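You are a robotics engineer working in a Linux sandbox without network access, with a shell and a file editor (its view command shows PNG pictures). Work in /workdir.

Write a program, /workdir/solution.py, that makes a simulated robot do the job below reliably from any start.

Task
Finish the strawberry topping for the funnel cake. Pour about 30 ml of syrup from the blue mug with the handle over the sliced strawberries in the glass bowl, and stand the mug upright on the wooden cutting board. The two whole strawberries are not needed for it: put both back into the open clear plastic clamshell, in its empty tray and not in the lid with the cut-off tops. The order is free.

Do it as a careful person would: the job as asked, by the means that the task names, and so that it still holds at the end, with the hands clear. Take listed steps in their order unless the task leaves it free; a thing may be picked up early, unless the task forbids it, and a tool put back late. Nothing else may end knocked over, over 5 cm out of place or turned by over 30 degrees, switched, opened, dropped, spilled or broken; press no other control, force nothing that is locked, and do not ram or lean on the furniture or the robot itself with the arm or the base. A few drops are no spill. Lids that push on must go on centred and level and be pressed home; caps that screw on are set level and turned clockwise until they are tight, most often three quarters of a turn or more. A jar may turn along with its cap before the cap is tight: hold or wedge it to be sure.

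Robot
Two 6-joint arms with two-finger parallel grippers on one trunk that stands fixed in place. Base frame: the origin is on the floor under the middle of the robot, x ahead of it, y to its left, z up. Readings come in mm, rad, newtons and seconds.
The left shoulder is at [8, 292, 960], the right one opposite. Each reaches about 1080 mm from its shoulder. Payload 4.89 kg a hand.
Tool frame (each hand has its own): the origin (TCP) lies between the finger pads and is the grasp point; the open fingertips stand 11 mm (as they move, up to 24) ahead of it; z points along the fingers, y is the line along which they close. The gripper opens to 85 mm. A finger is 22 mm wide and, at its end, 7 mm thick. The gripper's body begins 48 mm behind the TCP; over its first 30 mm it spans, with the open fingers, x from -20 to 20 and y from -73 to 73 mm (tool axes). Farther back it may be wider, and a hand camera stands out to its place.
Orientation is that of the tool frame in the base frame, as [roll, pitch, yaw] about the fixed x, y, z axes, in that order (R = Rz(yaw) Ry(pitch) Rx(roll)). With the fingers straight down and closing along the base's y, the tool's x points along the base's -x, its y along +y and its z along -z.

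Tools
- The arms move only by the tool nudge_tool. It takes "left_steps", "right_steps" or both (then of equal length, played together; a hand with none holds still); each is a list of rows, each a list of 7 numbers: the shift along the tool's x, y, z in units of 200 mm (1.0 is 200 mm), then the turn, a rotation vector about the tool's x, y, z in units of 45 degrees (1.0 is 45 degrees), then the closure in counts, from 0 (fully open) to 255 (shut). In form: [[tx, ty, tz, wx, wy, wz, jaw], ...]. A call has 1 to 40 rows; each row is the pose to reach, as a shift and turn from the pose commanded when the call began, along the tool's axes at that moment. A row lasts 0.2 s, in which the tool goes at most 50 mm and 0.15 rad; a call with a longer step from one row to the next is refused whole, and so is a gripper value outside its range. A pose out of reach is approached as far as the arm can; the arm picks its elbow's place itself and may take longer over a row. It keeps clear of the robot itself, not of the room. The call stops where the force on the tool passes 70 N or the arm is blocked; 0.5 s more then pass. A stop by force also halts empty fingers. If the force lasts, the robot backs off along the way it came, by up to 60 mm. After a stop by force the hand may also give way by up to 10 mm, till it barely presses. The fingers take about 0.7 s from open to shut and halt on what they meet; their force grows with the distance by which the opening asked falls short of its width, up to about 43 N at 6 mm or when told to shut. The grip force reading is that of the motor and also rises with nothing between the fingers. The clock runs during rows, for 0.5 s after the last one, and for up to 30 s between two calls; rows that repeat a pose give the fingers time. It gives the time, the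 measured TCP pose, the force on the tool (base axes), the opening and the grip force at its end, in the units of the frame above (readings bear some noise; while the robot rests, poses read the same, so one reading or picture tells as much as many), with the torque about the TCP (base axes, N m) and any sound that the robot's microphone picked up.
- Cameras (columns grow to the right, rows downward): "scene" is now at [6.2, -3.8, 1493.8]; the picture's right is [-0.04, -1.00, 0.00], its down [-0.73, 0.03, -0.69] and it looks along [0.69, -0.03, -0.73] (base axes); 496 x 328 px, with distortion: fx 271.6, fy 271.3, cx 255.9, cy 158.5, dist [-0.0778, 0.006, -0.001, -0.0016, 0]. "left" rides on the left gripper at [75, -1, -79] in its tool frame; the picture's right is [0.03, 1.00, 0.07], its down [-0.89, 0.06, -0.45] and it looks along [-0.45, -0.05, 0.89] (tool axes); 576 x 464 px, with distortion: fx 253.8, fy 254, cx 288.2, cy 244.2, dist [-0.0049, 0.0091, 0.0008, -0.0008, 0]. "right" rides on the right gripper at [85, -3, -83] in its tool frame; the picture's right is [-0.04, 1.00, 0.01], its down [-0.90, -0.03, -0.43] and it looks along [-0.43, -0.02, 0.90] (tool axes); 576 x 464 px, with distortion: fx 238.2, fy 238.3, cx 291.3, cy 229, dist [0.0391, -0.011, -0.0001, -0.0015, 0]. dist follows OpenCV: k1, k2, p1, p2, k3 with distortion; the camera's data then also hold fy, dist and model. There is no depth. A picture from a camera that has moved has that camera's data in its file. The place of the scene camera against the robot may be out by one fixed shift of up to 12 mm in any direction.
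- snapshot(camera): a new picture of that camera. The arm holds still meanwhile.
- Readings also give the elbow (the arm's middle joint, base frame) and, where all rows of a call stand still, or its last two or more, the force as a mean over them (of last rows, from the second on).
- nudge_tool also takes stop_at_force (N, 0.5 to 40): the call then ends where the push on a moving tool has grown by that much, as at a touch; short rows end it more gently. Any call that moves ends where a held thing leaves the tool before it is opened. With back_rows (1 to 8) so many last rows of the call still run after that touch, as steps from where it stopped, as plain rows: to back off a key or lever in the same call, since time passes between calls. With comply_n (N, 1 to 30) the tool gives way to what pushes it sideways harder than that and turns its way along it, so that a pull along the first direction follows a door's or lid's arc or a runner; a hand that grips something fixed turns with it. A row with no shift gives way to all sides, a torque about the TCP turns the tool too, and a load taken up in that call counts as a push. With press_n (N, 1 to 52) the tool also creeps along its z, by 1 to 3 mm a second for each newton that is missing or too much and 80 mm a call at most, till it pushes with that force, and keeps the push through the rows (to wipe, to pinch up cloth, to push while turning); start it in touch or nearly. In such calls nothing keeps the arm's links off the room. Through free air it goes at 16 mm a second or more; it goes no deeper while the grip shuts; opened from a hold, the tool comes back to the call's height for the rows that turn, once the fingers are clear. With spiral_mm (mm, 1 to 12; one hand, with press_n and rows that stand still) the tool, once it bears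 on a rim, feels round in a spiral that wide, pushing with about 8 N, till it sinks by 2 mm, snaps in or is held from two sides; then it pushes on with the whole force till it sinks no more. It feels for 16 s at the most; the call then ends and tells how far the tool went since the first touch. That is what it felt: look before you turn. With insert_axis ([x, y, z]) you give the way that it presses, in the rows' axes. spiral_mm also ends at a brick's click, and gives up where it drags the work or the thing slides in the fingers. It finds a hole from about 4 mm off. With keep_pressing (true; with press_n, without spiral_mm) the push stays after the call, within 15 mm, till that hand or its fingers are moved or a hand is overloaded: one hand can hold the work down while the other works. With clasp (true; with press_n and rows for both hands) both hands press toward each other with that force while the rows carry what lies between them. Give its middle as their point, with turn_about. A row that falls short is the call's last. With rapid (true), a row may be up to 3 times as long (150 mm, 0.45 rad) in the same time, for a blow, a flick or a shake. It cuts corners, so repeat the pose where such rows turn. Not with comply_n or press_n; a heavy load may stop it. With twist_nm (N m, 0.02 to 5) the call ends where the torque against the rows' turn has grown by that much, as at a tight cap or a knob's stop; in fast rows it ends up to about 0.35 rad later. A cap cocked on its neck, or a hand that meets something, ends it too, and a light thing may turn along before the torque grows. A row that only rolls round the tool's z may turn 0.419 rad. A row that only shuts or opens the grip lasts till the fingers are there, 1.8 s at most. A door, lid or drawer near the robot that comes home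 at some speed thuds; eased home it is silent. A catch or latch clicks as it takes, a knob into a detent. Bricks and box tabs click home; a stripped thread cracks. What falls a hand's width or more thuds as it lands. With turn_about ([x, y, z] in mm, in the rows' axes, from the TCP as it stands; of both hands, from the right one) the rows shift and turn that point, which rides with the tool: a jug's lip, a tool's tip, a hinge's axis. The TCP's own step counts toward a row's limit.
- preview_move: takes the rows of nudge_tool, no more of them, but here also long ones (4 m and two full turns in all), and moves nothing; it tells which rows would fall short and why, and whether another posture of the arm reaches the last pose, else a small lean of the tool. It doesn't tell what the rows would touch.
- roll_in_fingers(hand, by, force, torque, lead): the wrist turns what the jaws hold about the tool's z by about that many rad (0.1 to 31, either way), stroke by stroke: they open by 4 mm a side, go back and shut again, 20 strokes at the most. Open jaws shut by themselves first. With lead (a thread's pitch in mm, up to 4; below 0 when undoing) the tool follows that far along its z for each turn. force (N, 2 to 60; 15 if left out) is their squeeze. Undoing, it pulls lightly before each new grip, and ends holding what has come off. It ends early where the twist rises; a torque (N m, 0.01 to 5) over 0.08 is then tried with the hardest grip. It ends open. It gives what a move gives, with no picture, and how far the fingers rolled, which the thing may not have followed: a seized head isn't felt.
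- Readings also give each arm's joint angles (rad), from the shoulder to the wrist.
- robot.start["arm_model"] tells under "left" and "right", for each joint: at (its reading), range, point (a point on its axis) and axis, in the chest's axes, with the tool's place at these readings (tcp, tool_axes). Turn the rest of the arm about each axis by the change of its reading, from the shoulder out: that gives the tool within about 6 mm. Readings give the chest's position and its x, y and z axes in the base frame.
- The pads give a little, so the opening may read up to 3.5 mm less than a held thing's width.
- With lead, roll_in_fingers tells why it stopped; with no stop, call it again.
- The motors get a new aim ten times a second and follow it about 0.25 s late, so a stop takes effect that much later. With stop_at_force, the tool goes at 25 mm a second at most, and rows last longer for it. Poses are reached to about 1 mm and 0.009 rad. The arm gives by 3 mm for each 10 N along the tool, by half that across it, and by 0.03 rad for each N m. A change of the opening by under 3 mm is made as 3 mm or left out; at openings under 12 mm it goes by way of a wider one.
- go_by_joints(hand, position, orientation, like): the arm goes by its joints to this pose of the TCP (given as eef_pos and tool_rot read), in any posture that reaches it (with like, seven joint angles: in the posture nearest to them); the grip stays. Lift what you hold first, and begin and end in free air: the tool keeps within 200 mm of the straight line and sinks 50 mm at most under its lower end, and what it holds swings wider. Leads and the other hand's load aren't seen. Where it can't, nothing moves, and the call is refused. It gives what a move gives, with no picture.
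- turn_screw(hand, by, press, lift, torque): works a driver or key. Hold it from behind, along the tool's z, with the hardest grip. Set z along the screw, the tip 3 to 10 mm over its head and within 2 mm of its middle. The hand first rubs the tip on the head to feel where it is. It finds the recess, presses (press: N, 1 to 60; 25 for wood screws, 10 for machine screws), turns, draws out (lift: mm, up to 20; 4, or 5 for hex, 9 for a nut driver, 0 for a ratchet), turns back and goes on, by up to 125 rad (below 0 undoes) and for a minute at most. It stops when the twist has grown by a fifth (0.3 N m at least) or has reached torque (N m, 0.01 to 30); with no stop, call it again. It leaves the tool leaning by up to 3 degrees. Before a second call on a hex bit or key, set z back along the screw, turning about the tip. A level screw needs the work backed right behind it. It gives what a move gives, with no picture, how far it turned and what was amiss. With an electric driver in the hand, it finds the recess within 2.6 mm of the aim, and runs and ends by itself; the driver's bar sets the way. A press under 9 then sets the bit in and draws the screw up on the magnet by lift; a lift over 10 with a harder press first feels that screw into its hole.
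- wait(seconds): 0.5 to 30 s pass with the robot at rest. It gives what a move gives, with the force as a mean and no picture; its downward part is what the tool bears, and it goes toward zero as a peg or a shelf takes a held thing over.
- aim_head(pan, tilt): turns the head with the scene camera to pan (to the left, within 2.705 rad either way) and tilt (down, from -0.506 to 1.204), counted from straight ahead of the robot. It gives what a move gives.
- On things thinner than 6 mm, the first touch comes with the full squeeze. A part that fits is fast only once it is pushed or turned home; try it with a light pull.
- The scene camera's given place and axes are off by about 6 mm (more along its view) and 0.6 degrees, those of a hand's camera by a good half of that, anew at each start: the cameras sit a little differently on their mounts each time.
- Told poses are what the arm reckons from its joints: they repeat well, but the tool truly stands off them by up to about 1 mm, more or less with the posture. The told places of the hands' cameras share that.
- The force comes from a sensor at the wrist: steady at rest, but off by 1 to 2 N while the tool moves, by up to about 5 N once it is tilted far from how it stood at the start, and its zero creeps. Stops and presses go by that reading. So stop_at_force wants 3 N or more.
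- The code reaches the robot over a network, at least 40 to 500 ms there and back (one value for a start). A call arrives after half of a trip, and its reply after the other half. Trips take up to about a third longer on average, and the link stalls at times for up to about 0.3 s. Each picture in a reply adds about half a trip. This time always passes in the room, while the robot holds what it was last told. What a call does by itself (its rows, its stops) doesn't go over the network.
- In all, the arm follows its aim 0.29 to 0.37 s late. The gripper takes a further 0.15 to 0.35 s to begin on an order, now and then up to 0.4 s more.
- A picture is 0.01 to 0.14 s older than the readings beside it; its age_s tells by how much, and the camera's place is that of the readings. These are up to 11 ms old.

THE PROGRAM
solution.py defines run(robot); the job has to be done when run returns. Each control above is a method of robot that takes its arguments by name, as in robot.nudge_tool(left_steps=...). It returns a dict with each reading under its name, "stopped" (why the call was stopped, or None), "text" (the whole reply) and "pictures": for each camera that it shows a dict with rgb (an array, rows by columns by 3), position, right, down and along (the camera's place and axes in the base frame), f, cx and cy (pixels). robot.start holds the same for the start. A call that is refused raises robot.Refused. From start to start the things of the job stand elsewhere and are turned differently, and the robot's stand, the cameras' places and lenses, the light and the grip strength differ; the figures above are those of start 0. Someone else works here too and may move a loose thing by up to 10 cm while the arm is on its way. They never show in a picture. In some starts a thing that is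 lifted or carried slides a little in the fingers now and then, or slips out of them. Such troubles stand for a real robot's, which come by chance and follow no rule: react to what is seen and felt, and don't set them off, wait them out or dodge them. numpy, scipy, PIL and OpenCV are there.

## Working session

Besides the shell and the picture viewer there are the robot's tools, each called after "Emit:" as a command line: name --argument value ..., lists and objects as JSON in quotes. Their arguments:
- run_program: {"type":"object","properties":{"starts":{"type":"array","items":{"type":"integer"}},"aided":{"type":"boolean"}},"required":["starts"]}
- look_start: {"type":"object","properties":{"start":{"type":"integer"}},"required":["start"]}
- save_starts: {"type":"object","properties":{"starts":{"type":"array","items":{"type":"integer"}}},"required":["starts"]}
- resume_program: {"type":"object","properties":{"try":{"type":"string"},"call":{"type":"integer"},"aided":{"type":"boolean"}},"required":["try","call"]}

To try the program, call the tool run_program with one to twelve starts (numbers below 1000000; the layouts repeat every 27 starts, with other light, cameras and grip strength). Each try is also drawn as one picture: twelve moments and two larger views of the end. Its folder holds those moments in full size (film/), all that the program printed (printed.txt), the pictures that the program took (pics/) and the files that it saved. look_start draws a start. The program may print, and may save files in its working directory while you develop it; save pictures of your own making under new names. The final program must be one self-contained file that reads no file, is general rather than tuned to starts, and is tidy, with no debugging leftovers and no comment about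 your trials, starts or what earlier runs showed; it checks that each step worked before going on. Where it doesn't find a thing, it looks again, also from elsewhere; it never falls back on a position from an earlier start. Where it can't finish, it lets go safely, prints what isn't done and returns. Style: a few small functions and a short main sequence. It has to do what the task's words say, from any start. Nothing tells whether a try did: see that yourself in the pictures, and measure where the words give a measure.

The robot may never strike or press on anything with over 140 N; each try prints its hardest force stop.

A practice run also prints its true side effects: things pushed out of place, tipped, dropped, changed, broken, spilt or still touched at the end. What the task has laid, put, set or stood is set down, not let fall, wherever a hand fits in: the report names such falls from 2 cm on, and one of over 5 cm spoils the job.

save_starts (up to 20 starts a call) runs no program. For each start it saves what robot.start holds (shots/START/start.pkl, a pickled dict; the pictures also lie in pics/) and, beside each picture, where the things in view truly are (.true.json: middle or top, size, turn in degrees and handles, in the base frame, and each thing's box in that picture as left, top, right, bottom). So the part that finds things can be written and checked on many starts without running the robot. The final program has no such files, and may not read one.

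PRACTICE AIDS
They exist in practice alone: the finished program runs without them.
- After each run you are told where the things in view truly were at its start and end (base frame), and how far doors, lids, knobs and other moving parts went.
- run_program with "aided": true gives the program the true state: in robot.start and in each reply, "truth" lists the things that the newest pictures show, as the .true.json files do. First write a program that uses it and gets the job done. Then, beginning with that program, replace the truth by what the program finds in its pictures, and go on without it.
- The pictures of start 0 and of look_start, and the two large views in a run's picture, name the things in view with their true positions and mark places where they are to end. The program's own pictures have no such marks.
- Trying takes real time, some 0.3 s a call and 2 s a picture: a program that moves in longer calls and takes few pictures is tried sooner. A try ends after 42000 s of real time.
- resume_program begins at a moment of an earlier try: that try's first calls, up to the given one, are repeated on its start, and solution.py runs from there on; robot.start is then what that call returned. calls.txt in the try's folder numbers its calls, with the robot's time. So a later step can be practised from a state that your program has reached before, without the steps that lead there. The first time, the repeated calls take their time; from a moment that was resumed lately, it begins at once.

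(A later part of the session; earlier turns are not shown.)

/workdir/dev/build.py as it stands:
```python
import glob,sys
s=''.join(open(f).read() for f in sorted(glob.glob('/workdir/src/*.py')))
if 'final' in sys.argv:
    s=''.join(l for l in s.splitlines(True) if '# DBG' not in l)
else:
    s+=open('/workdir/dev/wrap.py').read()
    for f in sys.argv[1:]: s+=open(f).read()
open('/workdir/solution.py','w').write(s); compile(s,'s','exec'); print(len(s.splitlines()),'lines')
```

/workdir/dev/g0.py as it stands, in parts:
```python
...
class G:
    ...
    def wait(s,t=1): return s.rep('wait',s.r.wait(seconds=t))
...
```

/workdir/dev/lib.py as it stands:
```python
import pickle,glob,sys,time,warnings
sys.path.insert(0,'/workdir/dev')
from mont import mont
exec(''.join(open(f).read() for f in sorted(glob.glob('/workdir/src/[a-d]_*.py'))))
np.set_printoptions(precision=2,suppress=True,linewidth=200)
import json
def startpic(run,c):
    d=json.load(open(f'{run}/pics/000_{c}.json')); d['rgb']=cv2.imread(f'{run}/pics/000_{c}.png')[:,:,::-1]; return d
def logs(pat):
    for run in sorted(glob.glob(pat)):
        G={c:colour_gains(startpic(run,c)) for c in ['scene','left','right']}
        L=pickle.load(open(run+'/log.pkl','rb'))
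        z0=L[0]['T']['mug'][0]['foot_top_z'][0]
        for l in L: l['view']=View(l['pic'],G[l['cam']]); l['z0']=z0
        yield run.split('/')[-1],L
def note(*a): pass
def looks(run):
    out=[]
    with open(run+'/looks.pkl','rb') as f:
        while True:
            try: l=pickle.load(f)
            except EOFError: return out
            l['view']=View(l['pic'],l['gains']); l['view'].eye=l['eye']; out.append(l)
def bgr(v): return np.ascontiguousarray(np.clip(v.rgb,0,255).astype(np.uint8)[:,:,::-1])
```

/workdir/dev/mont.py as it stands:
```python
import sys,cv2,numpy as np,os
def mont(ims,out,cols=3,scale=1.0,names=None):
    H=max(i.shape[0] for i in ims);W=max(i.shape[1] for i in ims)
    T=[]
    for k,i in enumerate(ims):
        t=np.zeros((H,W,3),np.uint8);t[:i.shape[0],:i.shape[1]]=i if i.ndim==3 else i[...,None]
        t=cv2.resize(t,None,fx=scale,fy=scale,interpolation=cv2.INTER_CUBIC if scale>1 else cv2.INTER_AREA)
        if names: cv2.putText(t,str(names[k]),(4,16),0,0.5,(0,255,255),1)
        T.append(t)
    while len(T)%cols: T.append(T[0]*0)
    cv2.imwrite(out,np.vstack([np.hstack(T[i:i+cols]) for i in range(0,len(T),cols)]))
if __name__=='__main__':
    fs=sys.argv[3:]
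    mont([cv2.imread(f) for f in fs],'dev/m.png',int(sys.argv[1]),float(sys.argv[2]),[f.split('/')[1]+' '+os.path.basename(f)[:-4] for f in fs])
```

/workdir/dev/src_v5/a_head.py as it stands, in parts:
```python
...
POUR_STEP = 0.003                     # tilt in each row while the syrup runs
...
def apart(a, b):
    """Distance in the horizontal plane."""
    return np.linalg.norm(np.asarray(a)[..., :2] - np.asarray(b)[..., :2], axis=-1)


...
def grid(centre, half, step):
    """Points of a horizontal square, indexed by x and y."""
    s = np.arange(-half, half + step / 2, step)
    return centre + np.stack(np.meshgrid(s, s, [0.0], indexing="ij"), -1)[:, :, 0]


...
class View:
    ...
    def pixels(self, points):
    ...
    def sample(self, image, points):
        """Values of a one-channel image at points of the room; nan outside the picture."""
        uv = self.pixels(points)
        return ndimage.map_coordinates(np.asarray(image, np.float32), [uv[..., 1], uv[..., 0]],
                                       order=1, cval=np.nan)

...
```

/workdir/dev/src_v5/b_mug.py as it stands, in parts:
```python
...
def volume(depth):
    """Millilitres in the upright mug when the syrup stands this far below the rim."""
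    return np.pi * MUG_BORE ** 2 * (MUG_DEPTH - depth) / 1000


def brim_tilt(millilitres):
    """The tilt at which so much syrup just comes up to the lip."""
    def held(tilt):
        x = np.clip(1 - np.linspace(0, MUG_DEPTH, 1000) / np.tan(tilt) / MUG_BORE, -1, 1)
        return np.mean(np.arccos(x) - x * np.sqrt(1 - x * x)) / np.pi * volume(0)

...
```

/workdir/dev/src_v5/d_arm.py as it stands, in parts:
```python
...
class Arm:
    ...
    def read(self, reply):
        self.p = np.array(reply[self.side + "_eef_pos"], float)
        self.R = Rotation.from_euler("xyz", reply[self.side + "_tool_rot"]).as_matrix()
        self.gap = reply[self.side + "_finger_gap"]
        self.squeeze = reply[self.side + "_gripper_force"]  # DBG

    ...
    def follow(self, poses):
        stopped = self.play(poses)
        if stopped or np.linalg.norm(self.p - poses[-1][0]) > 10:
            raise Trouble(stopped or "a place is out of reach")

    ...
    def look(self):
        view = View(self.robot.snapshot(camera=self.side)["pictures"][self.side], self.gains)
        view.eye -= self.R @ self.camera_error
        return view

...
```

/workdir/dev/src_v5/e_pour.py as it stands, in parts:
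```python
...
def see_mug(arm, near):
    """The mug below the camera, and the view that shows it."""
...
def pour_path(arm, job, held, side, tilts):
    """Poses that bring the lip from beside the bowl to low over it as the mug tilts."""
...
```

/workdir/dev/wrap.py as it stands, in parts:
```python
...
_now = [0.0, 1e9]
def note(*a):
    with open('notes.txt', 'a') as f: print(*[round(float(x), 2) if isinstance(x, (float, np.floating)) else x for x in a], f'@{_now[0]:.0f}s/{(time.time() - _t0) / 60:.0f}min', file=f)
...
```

```bash
cd /workdir && cat > dev/x3.py <<'E'

def pack_berries(arm, job):
    """(skipped)"""
def feel_counter(arm, spot):
    return [t['foot_top_z'][0] for t in arm.robot.start['truth'] if t['name'] == 'mug'][0]
def pour(arm, job, held):
    x = [t['centre'][0] for t in arm.robot.start['truth'] if t['name'] == 'mug'][0]
    M = {547: 'A', 634: 'A', 414: 'A', 519: 'B', 495: 'B', 560: 'B', 605: 'C', 473: 'C'}
    mode = M[min(M, key=lambda k: abs(k - x))]
    brim = brim_tilt(job.syrup)
    ready, tilt = brim - 0.15, brim_tilt(job.full - (18 if mode == 'C' else 30)) + 0.01
    def path(*tilts): return pour_path(arm, job, held, np.radians(58), tilts)
    def snap(a):
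        note('SNAP', mode, (a - brim) / (tilt - brim)); arm.look()
    arm.follow(path(*np.linspace(0, ready, 16))); snap(ready)
    arm.follow(path(*np.arange(ready, brim - 0.03, 0.015))); snap(brim - 0.03)
    t0 = _now[0]
    T = np.arange(brim - 0.03, tilt, POUR_STEP) if mode == 'A' else np.linspace(brim - 0.03, tilt, 9)
    for k in range(0, len(T), 3):
        arm.follow(path(*T[k:k + 3])); snap(T[k:k + 3][-1])
    t1 = _now[0]
    while _now[0] < t1 + 5:
        arm.read(arm.robot.wait(seconds=0.5)); snap(tilt)
    arm.follow(path(*np.arange(tilt, ready, -0.04), ready))
    while _now[0] < t0 + 38:
        arm.read(arm.robot.wait(seconds=0.5)); snap(ready)
    arm.follow(path(*np.linspace(ready, 0, 16)))
    note('POURED', job.full - volume(see_mug(arm, arm.p + arm.R @ held.top)[0].depth))
    raise Enough
E
python3 dev/build.py dev/x3.py
```

```text
1053 lines
```

Emit:
run_program --starts '[189,190,191,193,195,196,197,198]' --aided true

```text
start 189: the program ran to its end; ended at 110 s after 98 calls; force stops 0; side effects: mug is still touched; picture: runs/027_start189/film.png
truly, at the start (base frame, mm): mug middle [547.0, -404.0, 950.0], turned -129.0 degrees; glass bowl middle [888.0, -92.0, 946.0], turned -89.0 degrees; cutting board top [802.0, -123.0, 920.0], turned -89.0 degrees; strawberry middle [598.0, 18.0, 915.0], turned -89.0 degrees; strawberry clamshell middle [1086.0, 354.0, 921.0], turned 104.0 degrees; strawberry middle [588.0, 357.0, 923.0], turned 79.0 degrees; strawberry slice middle [855.0, -132.0, 966.0], turned -120.0 degrees; strawberry slice middle [847.0, -90.0, 960.0], turned 1.0 degrees
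truly, at the end (base frame, mm): mug middle [796.0, -230.0, 1031.0], turned -110.0 degrees; glass bowl middle [888.0, -92.0, 946.0], turned -89.0 degrees; cutting board top [802.0, -123.0, 920.0], turned -89.0 degrees; strawberry middle [598.0, 18.0, 915.0], turned -89.0 degrees; strawberry clamshell middle [1086.0, 354.0, 921.0], turned 104.0 degrees; strawberry middle [588.0, 357.0, 923.0], turned 79.0 degrees; strawberry slice middle [854.0, -126.0, 958.0], turned -163.0 degrees; strawberry slice middle [868.0, -121.0, 948.0], turned 73.0 degrees; strawberry slice middle [889.0, -126.0, 953.0], turned 4.0 degrees; strawberry slice middle [852.0, -98.0, 951.0], turned 122.0 degrees; strawberry slice middle [851.0, -89.0, 956.0], turned -102.0 degrees; strawberry slice middle [848.0, -102.0, 940.0], turned -60.0 degrees; strawberry slice middle [905.0, -125.0, 953.0], turned -32.0 degrees; strawberry slice middle [893.0, -100.0, 955.0], turned -165.0 degrees; strawberry slice middle [883.0, -97.0, 951.0], turned 48.0 degrees; strawberry slice middle [911.0, -118.0, 951.0], turned -40.0 degrees
truly, parts that move: top utensil unit drawer slides from 0 (shut) to 475 (open) mm: 0 at the start, 0 to 0 on the way, 0 at the end
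DEV GUARD stopped the run

start 190: the program ran to its end; ended at 127 s after 116 calls; force stops 0; side effects: slice was pushed out of place; slice was pushed out of place; slice was pushed out of place; slice was pushed out of place; slice was pushed out of place; slice was pushed out of place; picture: runs/027_start190/film.png
truly, at the start (base frame, mm): mug middle [634.0, -481.0, 939.0], turned -90.0 degrees; glass bowl middle [863.0, -68.0, 935.0], turned -87.0 degrees; cutting board top [778.0, -102.0, 910.0], turned -87.0 degrees; strawberry middle [569.0, 32.0, 904.0], turned -87.0 degrees; strawberry clamshell middle [688.0, 274.0, 910.0], turned 116.0 degrees; strawberry middle [407.0, 223.0, 913.0], turned -158.0 degrees
truly, at the end (base frame, mm): mug middle [790.0, -212.0, 1019.0], turned -59.0 degrees; glass bowl middle [863.0, -69.0, 935.0], turned -87.0 degrees; cutting board top [778.0, -102.0, 910.0], turned -87.0 degrees; strawberry middle [569.0, 32.0, 904.0], turned -87.0 degrees; strawberry clamshell middle [688.0, 274.0, 910.0], turned 116.0 degrees; strawberry middle [407.0, 223.0, 913.0], turned -158.0 degrees; strawberry slice middle [839.0, -109.0, 940.0], turned -137.0 degrees; strawberry slice middle [833.0, -86.0, 939.0], turned 53.0 degrees; strawberry slice middle [860.0, -97.0, 940.0], turned 3.0 degrees; strawberry slice middle [862.0, -99.0, 934.0], turned 10.0 degrees; strawberry slice middle [833.0, -80.0, 934.0], turned -56.0 degrees; strawberry slice middle [835.0, -75.0, 931.0], turned 165.0 degrees; strawberry slice middle [880.0, -104.0, 935.0], turned -17.0 degrees; strawberry slice middle [865.0, -78.0, 945.0], turned -5.0 degrees; strawberry slice middle [838.0, -70.0, 928.0], turned 174.0 degrees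; strawberry slice middle [861.0, -73.0, 938.0], turned 158.0 degrees
truly, parts that move: kitchen scale tare button slides from 0 (shut) to 2 (open) mm: -0 at the start, -0 to -0 on the way, -0 at the end; top utensil unit drawer slides from 0 (shut) to 475 (open) mm: 0 at the start, 0 to 0 on the way, 0 at the end; second utensil unit drawer slides from 0 (shut) to 475 (open) mm: 0 at the start, 0 to 0 on the way, 0 at the end
DEV GUARD stopped the run

start 191: the program ran to its end; ended at 114 s after 102 calls; force stops 0; side effects: mug is still touched; picture: runs/027_start191/film.png
truly, at the start (base frame, mm): mug middle [414.0, -450.0, 944.0], turned 93.0 degrees; glass bowl middle [796.0, -201.0, 940.0], turned -97.0 degrees; cutting board top [706.0, -221.0, 914.0], turned -97.0 degrees; strawberry middle [522.0, -54.0, 909.0], turned -97.0 degrees; strawberry clamshell middle [1033.0, 179.0, 915.0], turned 19.0 degrees; strawberry middle [525.0, 52.0, 917.0], turned 3.0 degrees
truly, at the end (base frame, mm): mug middle [706.0, -296.0, 1026.0], turned 68.0 degrees; glass bowl middle [795.0, -201.0, 940.0], turned -97.0 degrees; cutting board top [706.0, -221.0, 914.0], turned -97.0 degrees; strawberry middle [522.0, -54.0, 909.0], turned -97.0 degrees; strawberry clamshell middle [1033.0, 179.0, 915.0], turned 19.0 degrees; strawberry middle [525.0, 52.0, 917.0], turned 3.0 degrees; strawberry slice middle [756.0, -222.0, 943.0], turned -110.0 degrees; strawberry slice middle [778.0, -229.0, 941.0], turned -32.0 degrees; strawberry slice middle [800.0, -237.0, 947.0], turned -56.0 degrees; strawberry slice middle [760.0, -206.0, 943.0], turned 32.0 degrees; strawberry slice middle [785.0, -232.0, 936.0], turned -152.0 degrees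; strawberry slice middle [800.0, -216.0, 950.0], turned -3.0 degrees; strawberry slice middle [761.0, -198.0, 940.0], turned -85.0 degrees; strawberry slice middle [767.0, -202.0, 935.0], turned 135.0 degrees; strawberry slice middle [772.0, -200.0, 933.0], turned 153.0 degrees; strawberry slice middle [821.0, -230.0, 948.0], turned 161.0 degrees
truly, parts that move: top utensil unit drawer slides from 0 (shut) to 475 (open) mm: 0 at the start, 0 to 0 on the way, 0 at the end
DEV GUARD stopped the run

start 193: the program ran to its end; ended at 111 s after 98 calls; force stops 0; side effects: mug is still touched; picture: runs/027_start193/film.png
truly, at the start (base frame, mm): mug middle [519.0, -262.0, 941.0], turned 169.0 degrees; glass bowl middle [819.0, -244.0, 936.0], turned -95.0 degrees; cutting board top [730.0, -265.0, 911.0], turned -95.0 degrees; strawberry middle [542.0, -104.0, 906.0], turned -95.0 degrees; strawberry clamshell middle [927.0, 220.0, 912.0], turned -133.0 degrees; strawberry middle [473.0, 27.0, 914.0], turned 144.0 degrees
truly, at the end (base frame, mm): mug middle [728.0, -337.0, 1023.0], turned 58.0 degrees; glass bowl middle [819.0, -243.0, 936.0], turned -95.0 degrees; cutting board top [730.0, -265.0, 911.0], turned -95.0 degrees; strawberry middle [542.0, -104.0, 906.0], turned -95.0 degrees; strawberry clamshell middle [927.0, 220.0, 912.0], turned -133.0 degrees; strawberry middle [473.0, 27.0, 914.0], turned 144.0 degrees; strawberry slice middle [790.0, -282.0, 945.0], turned -125.0 degrees; strawberry slice middle [788.0, -261.0, 941.0], turned 60.0 degrees; strawberry slice middle [815.0, -277.0, 942.0], turned -5.0 degrees; strawberry slice middle [803.0, -252.0, 945.0], turned -10.0 degrees; strawberry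 slice middle [784.0, -239.0, 941.0], turned -90.0 degrees; strawberry slice middle [818.0, -276.0, 931.0], turned -113.0 degrees; strawberry slice middle [833.0, -282.0, 945.0], turned -25.0 degrees; strawberry slice middle [779.0, -224.0, 944.0], turned 130.0 degrees; strawberry slice middle [788.0, -235.0, 935.0], turned 143.0 degrees; strawberry slice middle [835.0, -264.0, 947.0], turned 89.0 degrees
DEV GUARD stopped the run

start 195: the program ran to its end; ended at 126 s after 93 calls; force stops 0; side effects: mug is still touched; picture: runs/027_start195/film.png
truly, at the start (base frame, mm): mug middle [495.0, -182.0, 951.0], turned -175.0 degrees; glass bowl middle [868.0, -136.0, 947.0], turned -86.0 degrees; cutting board top [783.0, -171.0, 922.0], turned -86.0 degrees; strawberry middle [572.0, -40.0, 917.0], turned -86.0 degrees; strawberry clamshell middle [854.0, 290.0, 922.0], turned -101.0 degrees; strawberry middle [671.0, 219.0, 925.0], turned -112.0 degrees
truly, at the end (base frame, mm): mug middle [763.0, -265.0, 1028.0], turned -140.0 degrees; glass bowl middle [868.0, -136.0, 947.0], turned -86.0 degrees; cutting board top [783.0, -171.0, 922.0], turned -86.0 degrees; strawberry middle [572.0, -40.0, 917.0], turned -86.0 degrees; strawberry clamshell middle [854.0, 290.0, 922.0], turned -101.0 degrees; strawberry middle [671.0, 219.0, 925.0], turned -112.0 degrees; strawberry slice middle [842.0, -175.0, 953.0], turned -136.0 degrees; strawberry slice middle [838.0, -157.0, 952.0], turned 62.0 degrees; strawberry slice middle [844.0, -149.0, 955.0], turned 63.0 degrees; strawberry slice middle [867.0, -168.0, 948.0], turned -2.0 degrees; strawberry slice middle [832.0, -141.0, 950.0], turned -64.0 degrees; strawberry slice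 middle [884.0, -172.0, 957.0], turned -33.0 degrees; strawberry slice middle [836.0, -136.0, 946.0], turned 152.0 degrees; strawberry slice middle [838.0, -133.0, 943.0], turned 155.0 degrees; strawberry slice middle [872.0, -139.0, 961.0], turned 118.0 degrees; strawberry slice middle [881.0, -150.0, 950.0], turned -152.0 degrees
truly, parts that move: kitchen scale tare button slides from 0 (shut) to 2 (open) mm: -0 at the start, -0 to -0 on the way, -0 at the end
DEV GUARD stopped the run

start 196: the program ran to its end; ended at 108 s after 108 calls; force stops 0; side effects: mug is still touched; picture: runs/027_start196/film.png
truly, at the start (base frame, mm): mug middle [560.0, -353.0, 940.0], turned -88.0 degrees; glass bowl middle [868.0, -82.0, 936.0], turned -89.0 degrees; cutting board top [782.0, -113.0, 911.0], turned -89.0 degrees; strawberry middle [577.0, 26.0, 905.0], turned -89.0 degrees; strawberry clamshell middle [683.0, 318.0, 911.0], turned 92.0 degrees; strawberry middle [715.0, 204.0, 914.0], turned -155.0 degrees
truly, at the end (base frame, mm): mug middle [789.0, -226.0, 1023.0], turned -75.0 degrees; glass bowl middle [868.0, -82.0, 936.0], turned -89.0 degrees; cutting board top [782.0, -113.0, 911.0], turned -89.0 degrees; strawberry middle [577.0, 26.0, 905.0], turned -89.0 degrees; strawberry clamshell middle [683.0, 318.0, 911.0], turned 92.0 degrees; strawberry middle [715.0, 204.0, 914.0], turned -155.0 degrees; strawberry slice middle [840.0, -120.0, 943.0], turned -108.0 degrees; strawberry slice middle [866.0, -117.0, 944.0], turned -7.0 degrees; strawberry slice middle [840.0, -103.0, 940.0], turned 64.0 degrees; strawberry slice middle [832.0, -87.0, 940.0], turned -78.0 degrees; strawberry slice middle [862.0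, -92.0, 949.0], turned 0.0 degrees; strawberry slice middle [872.0, -113.0, 930.0], turned -108.0 degrees; strawberry slice middle [885.0, -112.0, 943.0], turned -37.0 degrees; strawberry slice middle [873.0, -104.0, 943.0], turned -133.0 degrees; strawberry slice middle [836.0, -84.0, 935.0], turned 147.0 degrees; strawberry slice middle [868.0, -91.0, 941.0], turned 153.0 degrees
truly, parts that move: top utensil unit drawer slides from 0 (shut) to 475 (open) mm: 0 at the start, 0 to 0 on the way, 0 at the end
DEV GUARD stopped the run

start 197: the program ran to its end; ended at 106 s after 112 calls; force stops 0; side effects: mug is still touched; picture: runs/027_start197/film.png
truly, at the start (base frame, mm): mug middle [605.0, -447.0, 952.0], turned -27.0 degrees; glass bowl middle [868.0, -143.0, 948.0], turned -93.0 degrees; cutting board top [780.0, -168.0, 922.0], turned -93.0 degrees; strawberry middle [586.0, -13.0, 917.0], turned -93.0 degrees; strawberry clamshell middle [945.0, 225.0, 923.0], turned 10.0 degrees; strawberry middle [723.0, 133.0, 925.0], turned -145.0 degrees
truly, at the end (base frame, mm): mug middle [791.0, -251.0, 1034.0], turned 35.0 degrees; glass bowl middle [868.0, -143.0, 948.0], turned -93.0 degrees; cutting board top [780.0, -168.0, 922.0], turned -93.0 degrees; strawberry middle [586.0, -13.0, 917.0], turned -93.0 degrees; strawberry clamshell middle [945.0, 225.0, 923.0], turned 10.0 degrees; strawberry middle [723.0, 133.0, 925.0], turned -145.0 degrees; strawberry slice middle [836.0, -176.0, 951.0], turned -89.0 degrees; strawberry slice middle [857.0, -176.0, 956.0], turned -32.0 degrees; strawberry slice middle [839.0, -161.0, 950.0], turned 64.0 degrees; strawberry slice middle [863.0, -177.0, 951.0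], turned -6.0 degrees; strawberry slice middle [834.0, -138.0, 956.0], turned -99.0 degrees; strawberry slice middle [879.0, -177.0, 953.0], turned 131.0 degrees; strawberry slice middle [840.0, -149.0, 943.0], turned 155.0 degrees; strawberry slice middle [872.0, -168.0, 941.0], turned -108.0 degrees; strawberry slice middle [865.0, -148.0, 954.0], turned -41.0 degrees; strawberry slice middle [838.0, -119.0, 942.0], turned 37.0 degrees
truly, parts that move: top utensil unit drawer slides from 0 (shut) to 475 (open) mm: 0 at the start, 0 to 0 on the way, 0 at the end
DEV GUARD stopped the run

start 198: the program ran to its end; ended at 111 s after 100 calls; force stops 0; side effects: mug is still touched; picture: runs/027_start198/film.png
truly, at the start (base frame, mm): mug middle [473.0, -553.0, 952.0], turned -149.0 degrees; glass bowl middle [809.0, -204.0, 948.0], turned -92.0 degrees; cutting board top [722.0, -231.0, 922.0], turned -92.0 degrees; strawberry middle [525.0, -81.0, 917.0], turned -92.0 degrees; strawberry clamshell middle [988.0, 135.0, 923.0], turned 122.0 degrees; strawberry middle [691.0, 84.0, 925.0], turned 73.0 degrees
truly, at the end (base frame, mm): mug middle [706.0, -335.0, 1034.0], turned -116.0 degrees; glass bowl middle [810.0, -204.0, 948.0], turned -92.0 degrees; cutting board top [722.0, -231.0, 922.0], turned -92.0 degrees; strawberry middle [525.0, -81.0, 917.0], turned -92.0 degrees; strawberry clamshell middle [988.0, 135.0, 923.0], turned 122.0 degrees; strawberry middle [691.0, 84.0, 925.0], turned 73.0 degrees; strawberry slice middle [780.0, -241.0, 952.0], turned -155.0 degrees; strawberry slice middle [777.0, -220.0, 951.0], turned 58.0 degrees; strawberry slice middle [805.0, -235.0, 955.0], turned -50.0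 degrees; strawberry slice middle [797.0, -231.0, 948.0], turned 158.0 degrees; strawberry slice middle [791.0, -216.0, 957.0], turned 18.0 degrees; strawberry slice middle [816.0, -240.0, 951.0], turned 127.0 degrees; strawberry slice middle [783.0, -210.0, 943.0], turned 169.0 degrees; strawberry slice middle [786.0, -206.0, 940.0], turned 175.0 degrees; strawberry slice middle [772.0, -188.0, 949.0], turned 131.0 degrees; strawberry slice middle [834.0, -235.0, 946.0], turned 105.0 degrees
truly, parts that move: top utensil unit drawer slides from 0 (shut) to 475 (open) mm: 0 at the start, 0 to 0 on the way, 0 at the end; second utensil unit drawer slides from 0 (shut) to 475 (open) mm: 0 at the start, 0 to 0 on the way, 0 at the end
DEV GUARD stopped the run
```

```bash
cd /workdir && cat > dev/t40.py <<'E'
from lib import *
ims=[];names=[]
for run in sorted(glob.glob(sys.argv[1])):
    L=looks(run); S=[]; pend=None; poured=''
    for l in open(run+'/notes.txt'):
        w=l.split()
        if w[0]=='SNAP': pend=(w[1],float(w[2]),float(w[3][1:].split('s')[0]))
        if w[0]=='LOOK' and pend: S.append((int(w[1]),)+pend); pend=None
        if w[0]=='POURED': poured=w[1]
    o=[];prev=None
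    for k,m,f,t in S:
        T=L[k]['truth']; b=np.array([t_['centre'] for t_ in T if t_['name']=='glass bowl'][0])
        P=np.array([t_['centre'] for t_ in T if 'slice' in t_['name']])-b
        if prev is not None:
            d=np.sort(np.linalg.norm(P[:,None]-prev[None],axis=2).min(1))
            o.append((f'[{f:.1f}]' if f!=pf else '')+f'{d[:8].mean():.1f}'+('!' if apart(P,[0,0]).max()>62 else ''))
        prev=P;pf=f
    print(run[9:],m,poured,f'{S[-1][3]-S[1][3]:.0f}s',*o)
    for k in (S[1][0],S[len(S)//2][0],len(L)-1):
        v=L[k]['view']; g=grid(b,150,1.3)[::-1,::-1]
        im=np.stack([np.nan_to_num(v.sample(v.rgb[...,c],g)) for c in (2,1,0)],-1).clip(0,255).astype(np.uint8)
        ims.append(np.ascontiguousarray(im));names.append(f'{run[9:]} {m} {k}')
mont(ims,'dev/m.png',6,1.0,names)
E
python3 dev/t40.py 'runs/027*'
```

```text
start189 A 36.15 38s [-0.3]0.0 [-0.2]0.0 [-0.1]0.0 [-0.1]0.0 [0.0]0.0 [0.1]0.0 [0.2]0.0 [0.3]0.0 [0.4]0.0 [0.5]0.0 [0.6]4.4 [0.7]3.5 [0.8]2.8 [0.8]1.8 [0.9]1.9 [1.0]1.0 [1.0]0.8 0.5 0.0 0.0 [-1.5]0.0 0.0 0.0 0.0 0.0
start190 A 37.02 39s [-0.3]0.0 [-0.2]0.0 [-0.1]0.0 [-0.1]0.0 [0.0]0.0 [0.1]0.0 [0.2]0.0 [0.3]0.0 [0.4]0.0 [0.5]0.0 [0.6]0.9 [0.7]5.7 [0.8]5.1 [0.9]3.8 [1.0]2.9 [1.0]1.4 [1.0]0.8 0.9 0.0 0.6 [-1.6]2.8 0.4 0.8 1.3 0.2 0.6 0.0 0.0
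start191 A 28.62 39s [-0.3]0.0 [-0.3]0.0 [-0.2]0.0 [-0.1]0.0 [0.0]0.0 [0.1]0.0 [0.2]0.0 [0.3]0.0 [0.4]0.0 [0.5]0.0 [0.6]3.9 [0.7]3.7 [0.8]3.1 [0.9]1.6 [1.0]2.7 1.8 1.3 1.6 2.8 [-1.6]2.7 0.0 0.0 0.0 0.0 0.0 0.0 0.0
start193 B 37.06 38s [-0.3]0.0 [0.0]0.1 [0.5]0.1 [1.0]4.6 2.2 1.5 0.7 1.8 [-1.6]3.7 0.9 1.4 0.9 0.2 0.3 0.6 0.6 0.5 0.0 0.0 0.0 0.0 0.0 0.0 0.0 0.0
start195 B 34.76 39s [-0.3]0.0 [0.0]0.0 [0.5]0.1 [1.0]6.9 4.7 3.5 3.9 [-1.6]0.0 0.0 0.0 0.0 0.0 0.0 0.0 0.0 0.0 0.0 0.0 0.0 0.0 0.0
start196 B 28.93 39s [-0.3]0.0 [0.0]0.0 [0.5]0.0 [1.0]1.5 4.7 2.2 2.1 0.9 [-1.7]3.1 1.1 3.2 0.6 0.2 0.1 0.2 0.0 0.0 0.0 0.0 0.0 0.0 0.0 0.0 0.0 0.0 0.0 0.1 0.1 0.0 0.1
start197 C 17.5 39s [-0.5]0.0 [-0.1]0.0 [0.4]0.0 [1.0]0.0 0.8 4.7 5.6 2.4 1.7 [-2.6]1.5 1.0 1.0 1.1 1.2 3.3 1.6 1.9 0.8 0.7 1.0 0.4 0.2 1.0 0.9 0.2 0.2 0.4 0.8 0.2 0.6 0.2 0.4
start198 C 19.96 38s [-0.5]0.0 [-0.1]0.0 [0.4]0.0 [1.0]0.0 3.3 3.2 0.0 0.1 [-2.5]6.4 2.3 1.1 1.2 1.6 1.5 0.9 0.9 3.1 2.7 1.3 1.0 1.1 0.6 0.7 0.8 0.6 0.7
```

View /workdir/dev/m.png

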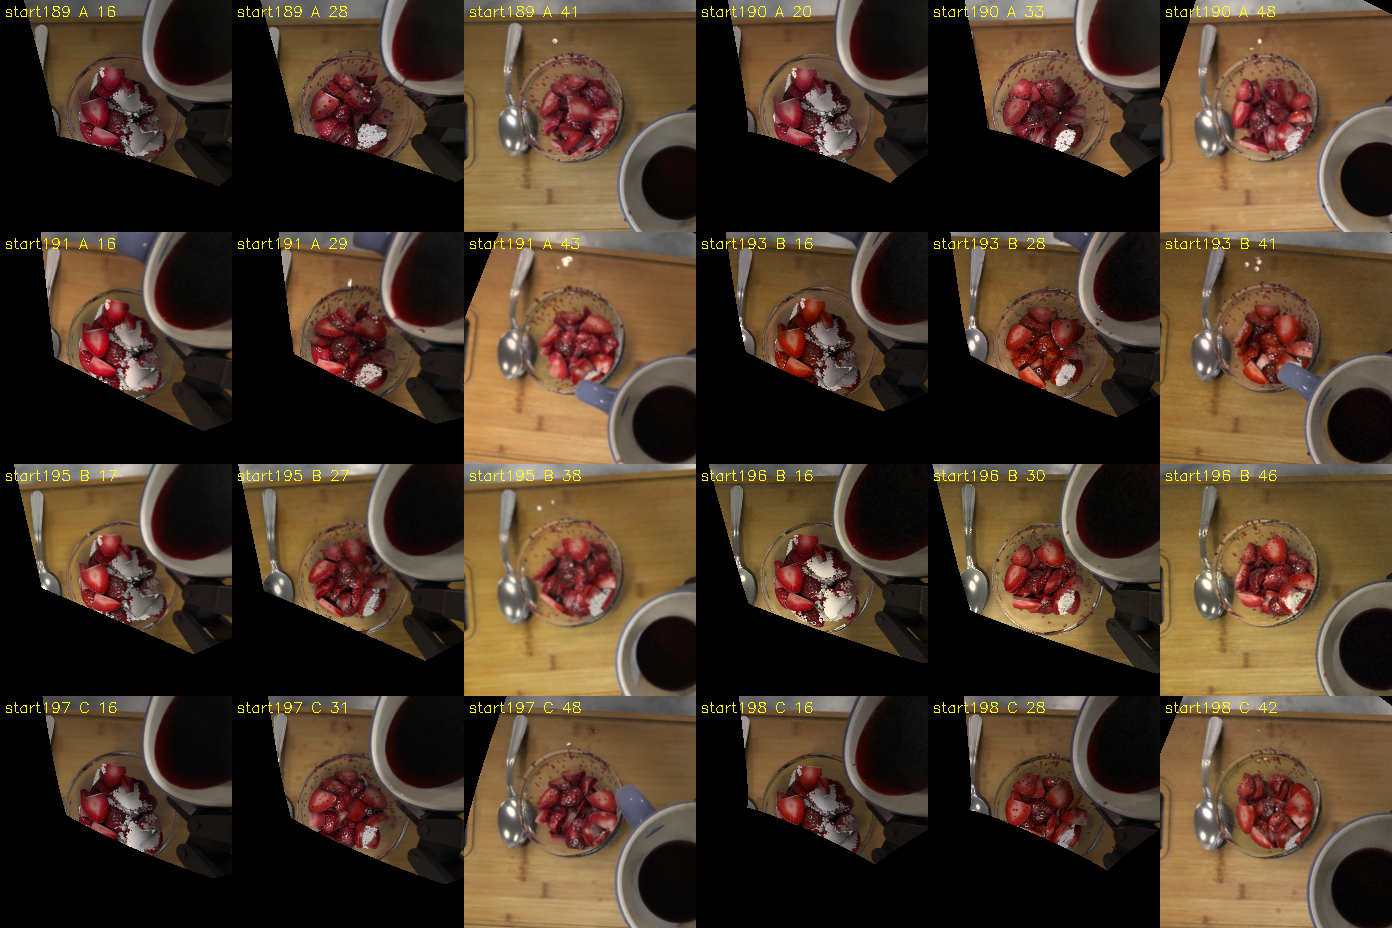

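```bash
cd /workdir && cat > dev/t41.py <<'E'
from lib import *
run=sys.argv[1]; L=looks(run); ims=[];names=[]
for k in range(int(sys.argv[2]),int(sys.argv[3])):
    v=L[k]['view']; b=np.array([t['centre'] for t in L[k]['truth'] if t['name']=='glass bowl'][0]); u=v.pixels(b).astype(int)
    im=np.pad(bgr(v),((100,100),(100,100),(0,0)))[u[1]+10:u[1]+190,u[0]+10:u[0]+210]
    ims.append(cv2.resize(np.clip(im*1.5,0,255).astype(np.uint8),None,fx=1.8,fy=1.8,interpolation=cv2.INTER_CUBIC)); names.append(str(k))
mont(ims,'dev/m.png',4,1.0,names)
E
python3 dev/t41.py runs/027_start190 26 38; python3 - <<'E'
import sys; sys.path.insert(0,'/workdir/dev')
from lib import *
L=looks('runs/027_start190')
f=sorted(glob.glob('runs/027_start190/film/*'))
a=cv2.imread(f[-1]); print(a.shape)
b=bgr(L[-1]['view'])
a=cv2.resize(a,(int(a.shape[1]*464/a.shape[0]),464))
cv2.imwrite('dev/m2.png',np.hstack([a,b]))
E
```

```text
(400, 640, 3)
```

View /workdir/dev/m.png

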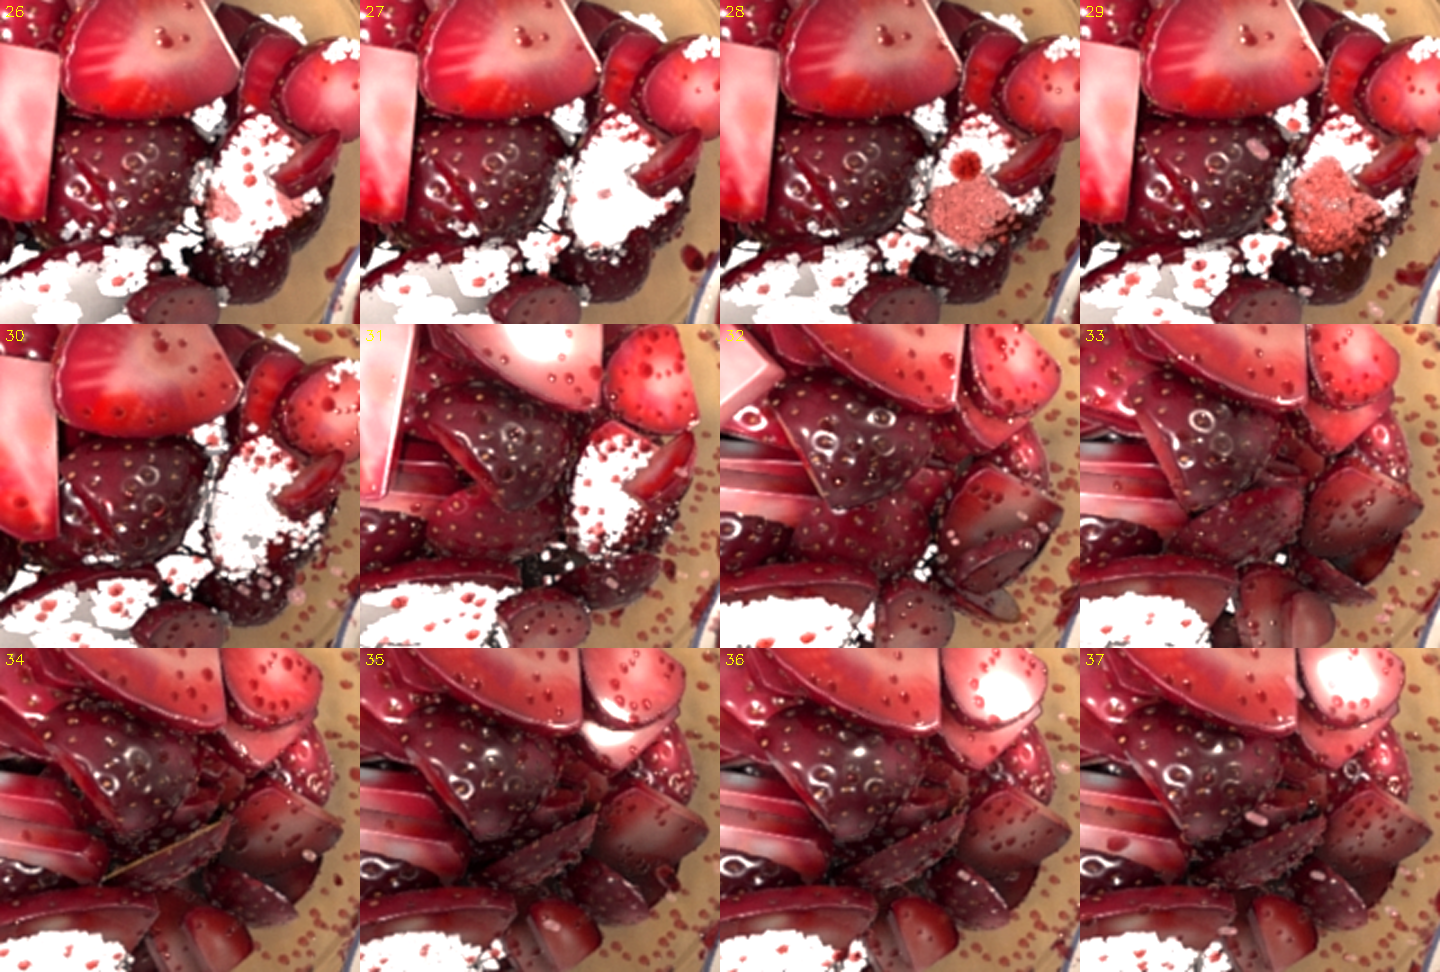

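View /workdir/dev/m2.png

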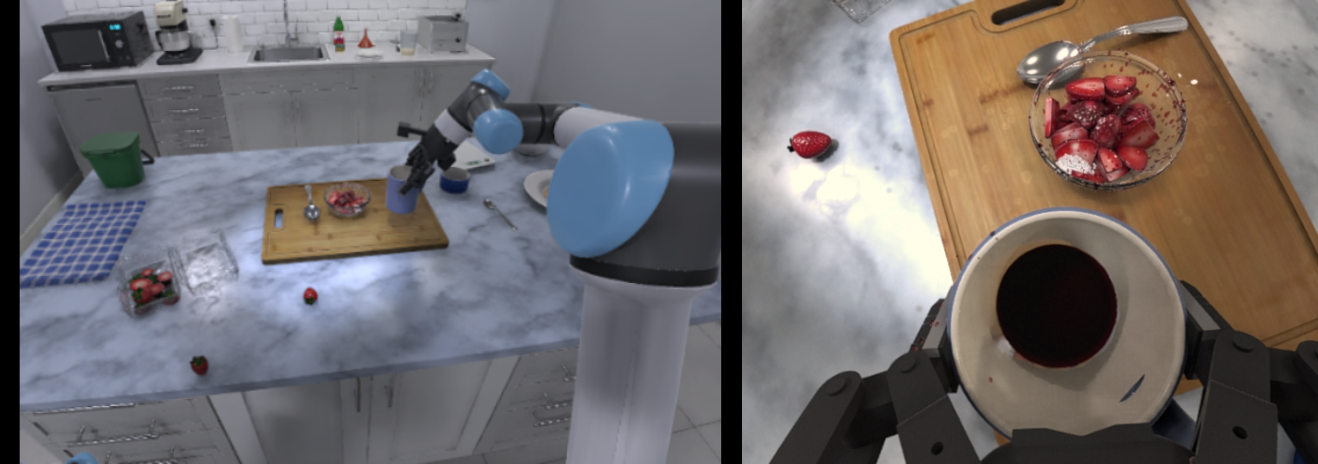

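```bash
cd /workdir && ls runs/027_start190/film; python3 - <<'E'
import sys; sys.path.insert(0,'/workdir/dev')
from lib import *
f=sorted(glob.glob('runs/027_start190/film/*'))
for n in f:
    a=cv2.imread(n).astype(float)
    red=(a[...,2]>1.45*a[...,1]+8)&(a[...,2]>1.3*a[...,0])&(a[...,1]<a[...,0]*1.25+5)
    lab,c=ndimage.label(ndimage.binary_dilation(red,iterations=4))
    print(n[-10:],[(int(x),int(y),int(s)) for (y,x),s in zip(ndimage.center_of_mass(red,lab,range(1,c+1)),ndimage.sum(red,lab,range(1,c+1)))])
L=looks('runs/027_start190')
S={}
for k,l in enumerate(L):
    for t in l['truth']:
        if 'slice' in t['name']: S.setdefault(tuple(t['size']),[]).append((k,np.array(t['centre'])-[863,-68,910]))
for s,v in S.items(): print(s,len(v),v[0],v[-1])
E
```

```text
00_0s.png
01_13s.png
02_27s.png
03_39s.png
04_54s.png
05_64s.png
06_70s.png
07_83s.png
08_95s.png
09_106s.png
10_119s.png
11_127s.png
/00_0s.png [(314, 36, 68), (291, 35, 32), (292, 170, 169), (313, 173, 11), (129, 245, 434), (267, 252, 82), (147, 259, 17), (172, 316, 100)]
01_13s.png [(314, 36, 57), (291, 34, 28), (292, 170, 144), (314, 173, 5), (128, 246, 400), (267, 252, 74), (143, 260, 3), (172, 317, 78)]
02_27s.png [(314, 36, 56), (291, 34, 28), (292, 170, 153), (128, 246, 409), (267, 252, 76), (143, 260, 2), (172, 317, 84)]
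03_39s.png [(314, 36, 54), (291, 34, 28), (292, 170, 143), (314, 173, 2), (128, 246, 404), (267, 252, 72), (143, 259, 4), (172, 317, 86)]
04_54s.png [(314, 36, 54), (292, 34, 29), (292, 170, 143), (314, 173, 2), (128, 246, 407), (267, 252, 75), (145, 259, 5), (172, 317, 89)]
05_64s.png [(314, 36, 54), (291, 34, 28), (292, 170, 145), (314, 173, 3), (128, 246, 409), (267, 252, 76), (143, 260, 2), (172, 317, 86)]
06_70s.png [(314, 36, 53), (291, 34, 28), (292, 170, 151), (128, 246, 407), (267, 252, 76), (152, 257, 1), (143, 260, 2), (172, 317, 85)]
07_83s.png [(314, 36, 54), (292, 34, 30), (292, 170, 131), (128, 246, 406), (267, 252, 77), (143, 260, 2), (172, 317, 83)]
08_95s.png [(314, 36, 54), (291, 34, 28), (302, 151, 3), (293, 170, 136), (128, 246, 405), (267, 252, 74), (143, 260, 1), (172, 317, 85)]
9_106s.png [(314, 36, 56), (291, 34, 28), (294, 171, 209), (128, 246, 409), (267, 252, 75), (172, 317, 86)]
0_119s.png [(314, 36, 55), (291, 34, 28), (296, 171, 220), (128, 246, 406), (267, 252, 74), (143, 260, 2), (172, 317, 85)]
1_127s.png [(314, 36, 66), (291, 35, 31), (297, 171, 288), (128, 246, 413), (267, 253, 80), (151, 259, 1), (172, 316, 94)]
(17.0, 30.0, 5.0) 19 (0, array([-32., -42.,  46.])) (48, array([-24., -41.,  30.]))
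(21.0, 32.0, 6.0) 37 (0, array([ -9., -35.,  40.])) (48, array([ -1., -31.,  24.]))
(32.0, 33.0, 6.0) 4 (0, array([-29., -22.,  38.])) (48, array([-30., -18.,  29.]))
(29.0, 25.0, 8.0) 6 (0, array([-41.,   0.,  39.])) (48, array([-30., -12.,  24.]))
(14.0, 23.0, 5.0) 35 (0, array([28., -2., 52.])) (48, array([ -3., -29.,  30.]))
(28.0, 29.0, 9.0) 32 (0, array([-3.,  4., 41.])) (44, array([-9., 17., 40.]))
(29.0, 26.0, 9.0) 41 (0, array([ 11., -32.,  37.])) (48, array([ 17., -36.,  25.]))
(31.0, 29.0, 8.0) 29 (0, array([-16.,  -2.,  36.])) (48, array([  2., -10.,  35.]))
(33.0, 33.0, 6.0) 34 (0, array([16., -9., 41.])) (47, array([ 24., -18.,  28.]))
(19.0, 34.0, 6.0) 5 (0, array([-31.,  17.,  37.])) (17, array([-31.,  17.,  37.]))
(30.0, 31.0, 8.0) 2 (1, array([-18.,  32.,  32.])) (7, array([-18.,  32.,  32.]))
(27.0, 25.0, 9.0) 24 (3, array([ 28., -26.,  36.])) (39, array([ 29., -33.,  21.]))
(33.0, 34.0, 6.0) 18 (17, array([-1., 27., 38.])) (47, array([22., 30., 31.]))
(32.0, 36.0, 6.0) 11 (18, array([ -2., -35.,  24.])) (48, array([-25.,  -2.,  18.]))
(35.0, 35.0, 6.0) 1 (18, array([-19., -29.,  23.])) (18, array([-19., -29.,  23.]))
(29.0, 26.0, 6.0) 23 (19, array([37., 13., 42.])) (47, array([24., 31., 37.]))
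(28.0, 28.0, 9.0) 17 (19, array([37., -9., 30.])) (47, array([36.,  8., 29.]))
(29.0, 28.0, 9.0) 18 (31, array([-1.,  1., 31.])) (48, array([-1., -5., 28.]))
(34.0, 33.0, 6.0) 11 (34, array([32., -5., 22.])) (48, array([-28.,  -7.,  21.]))
```

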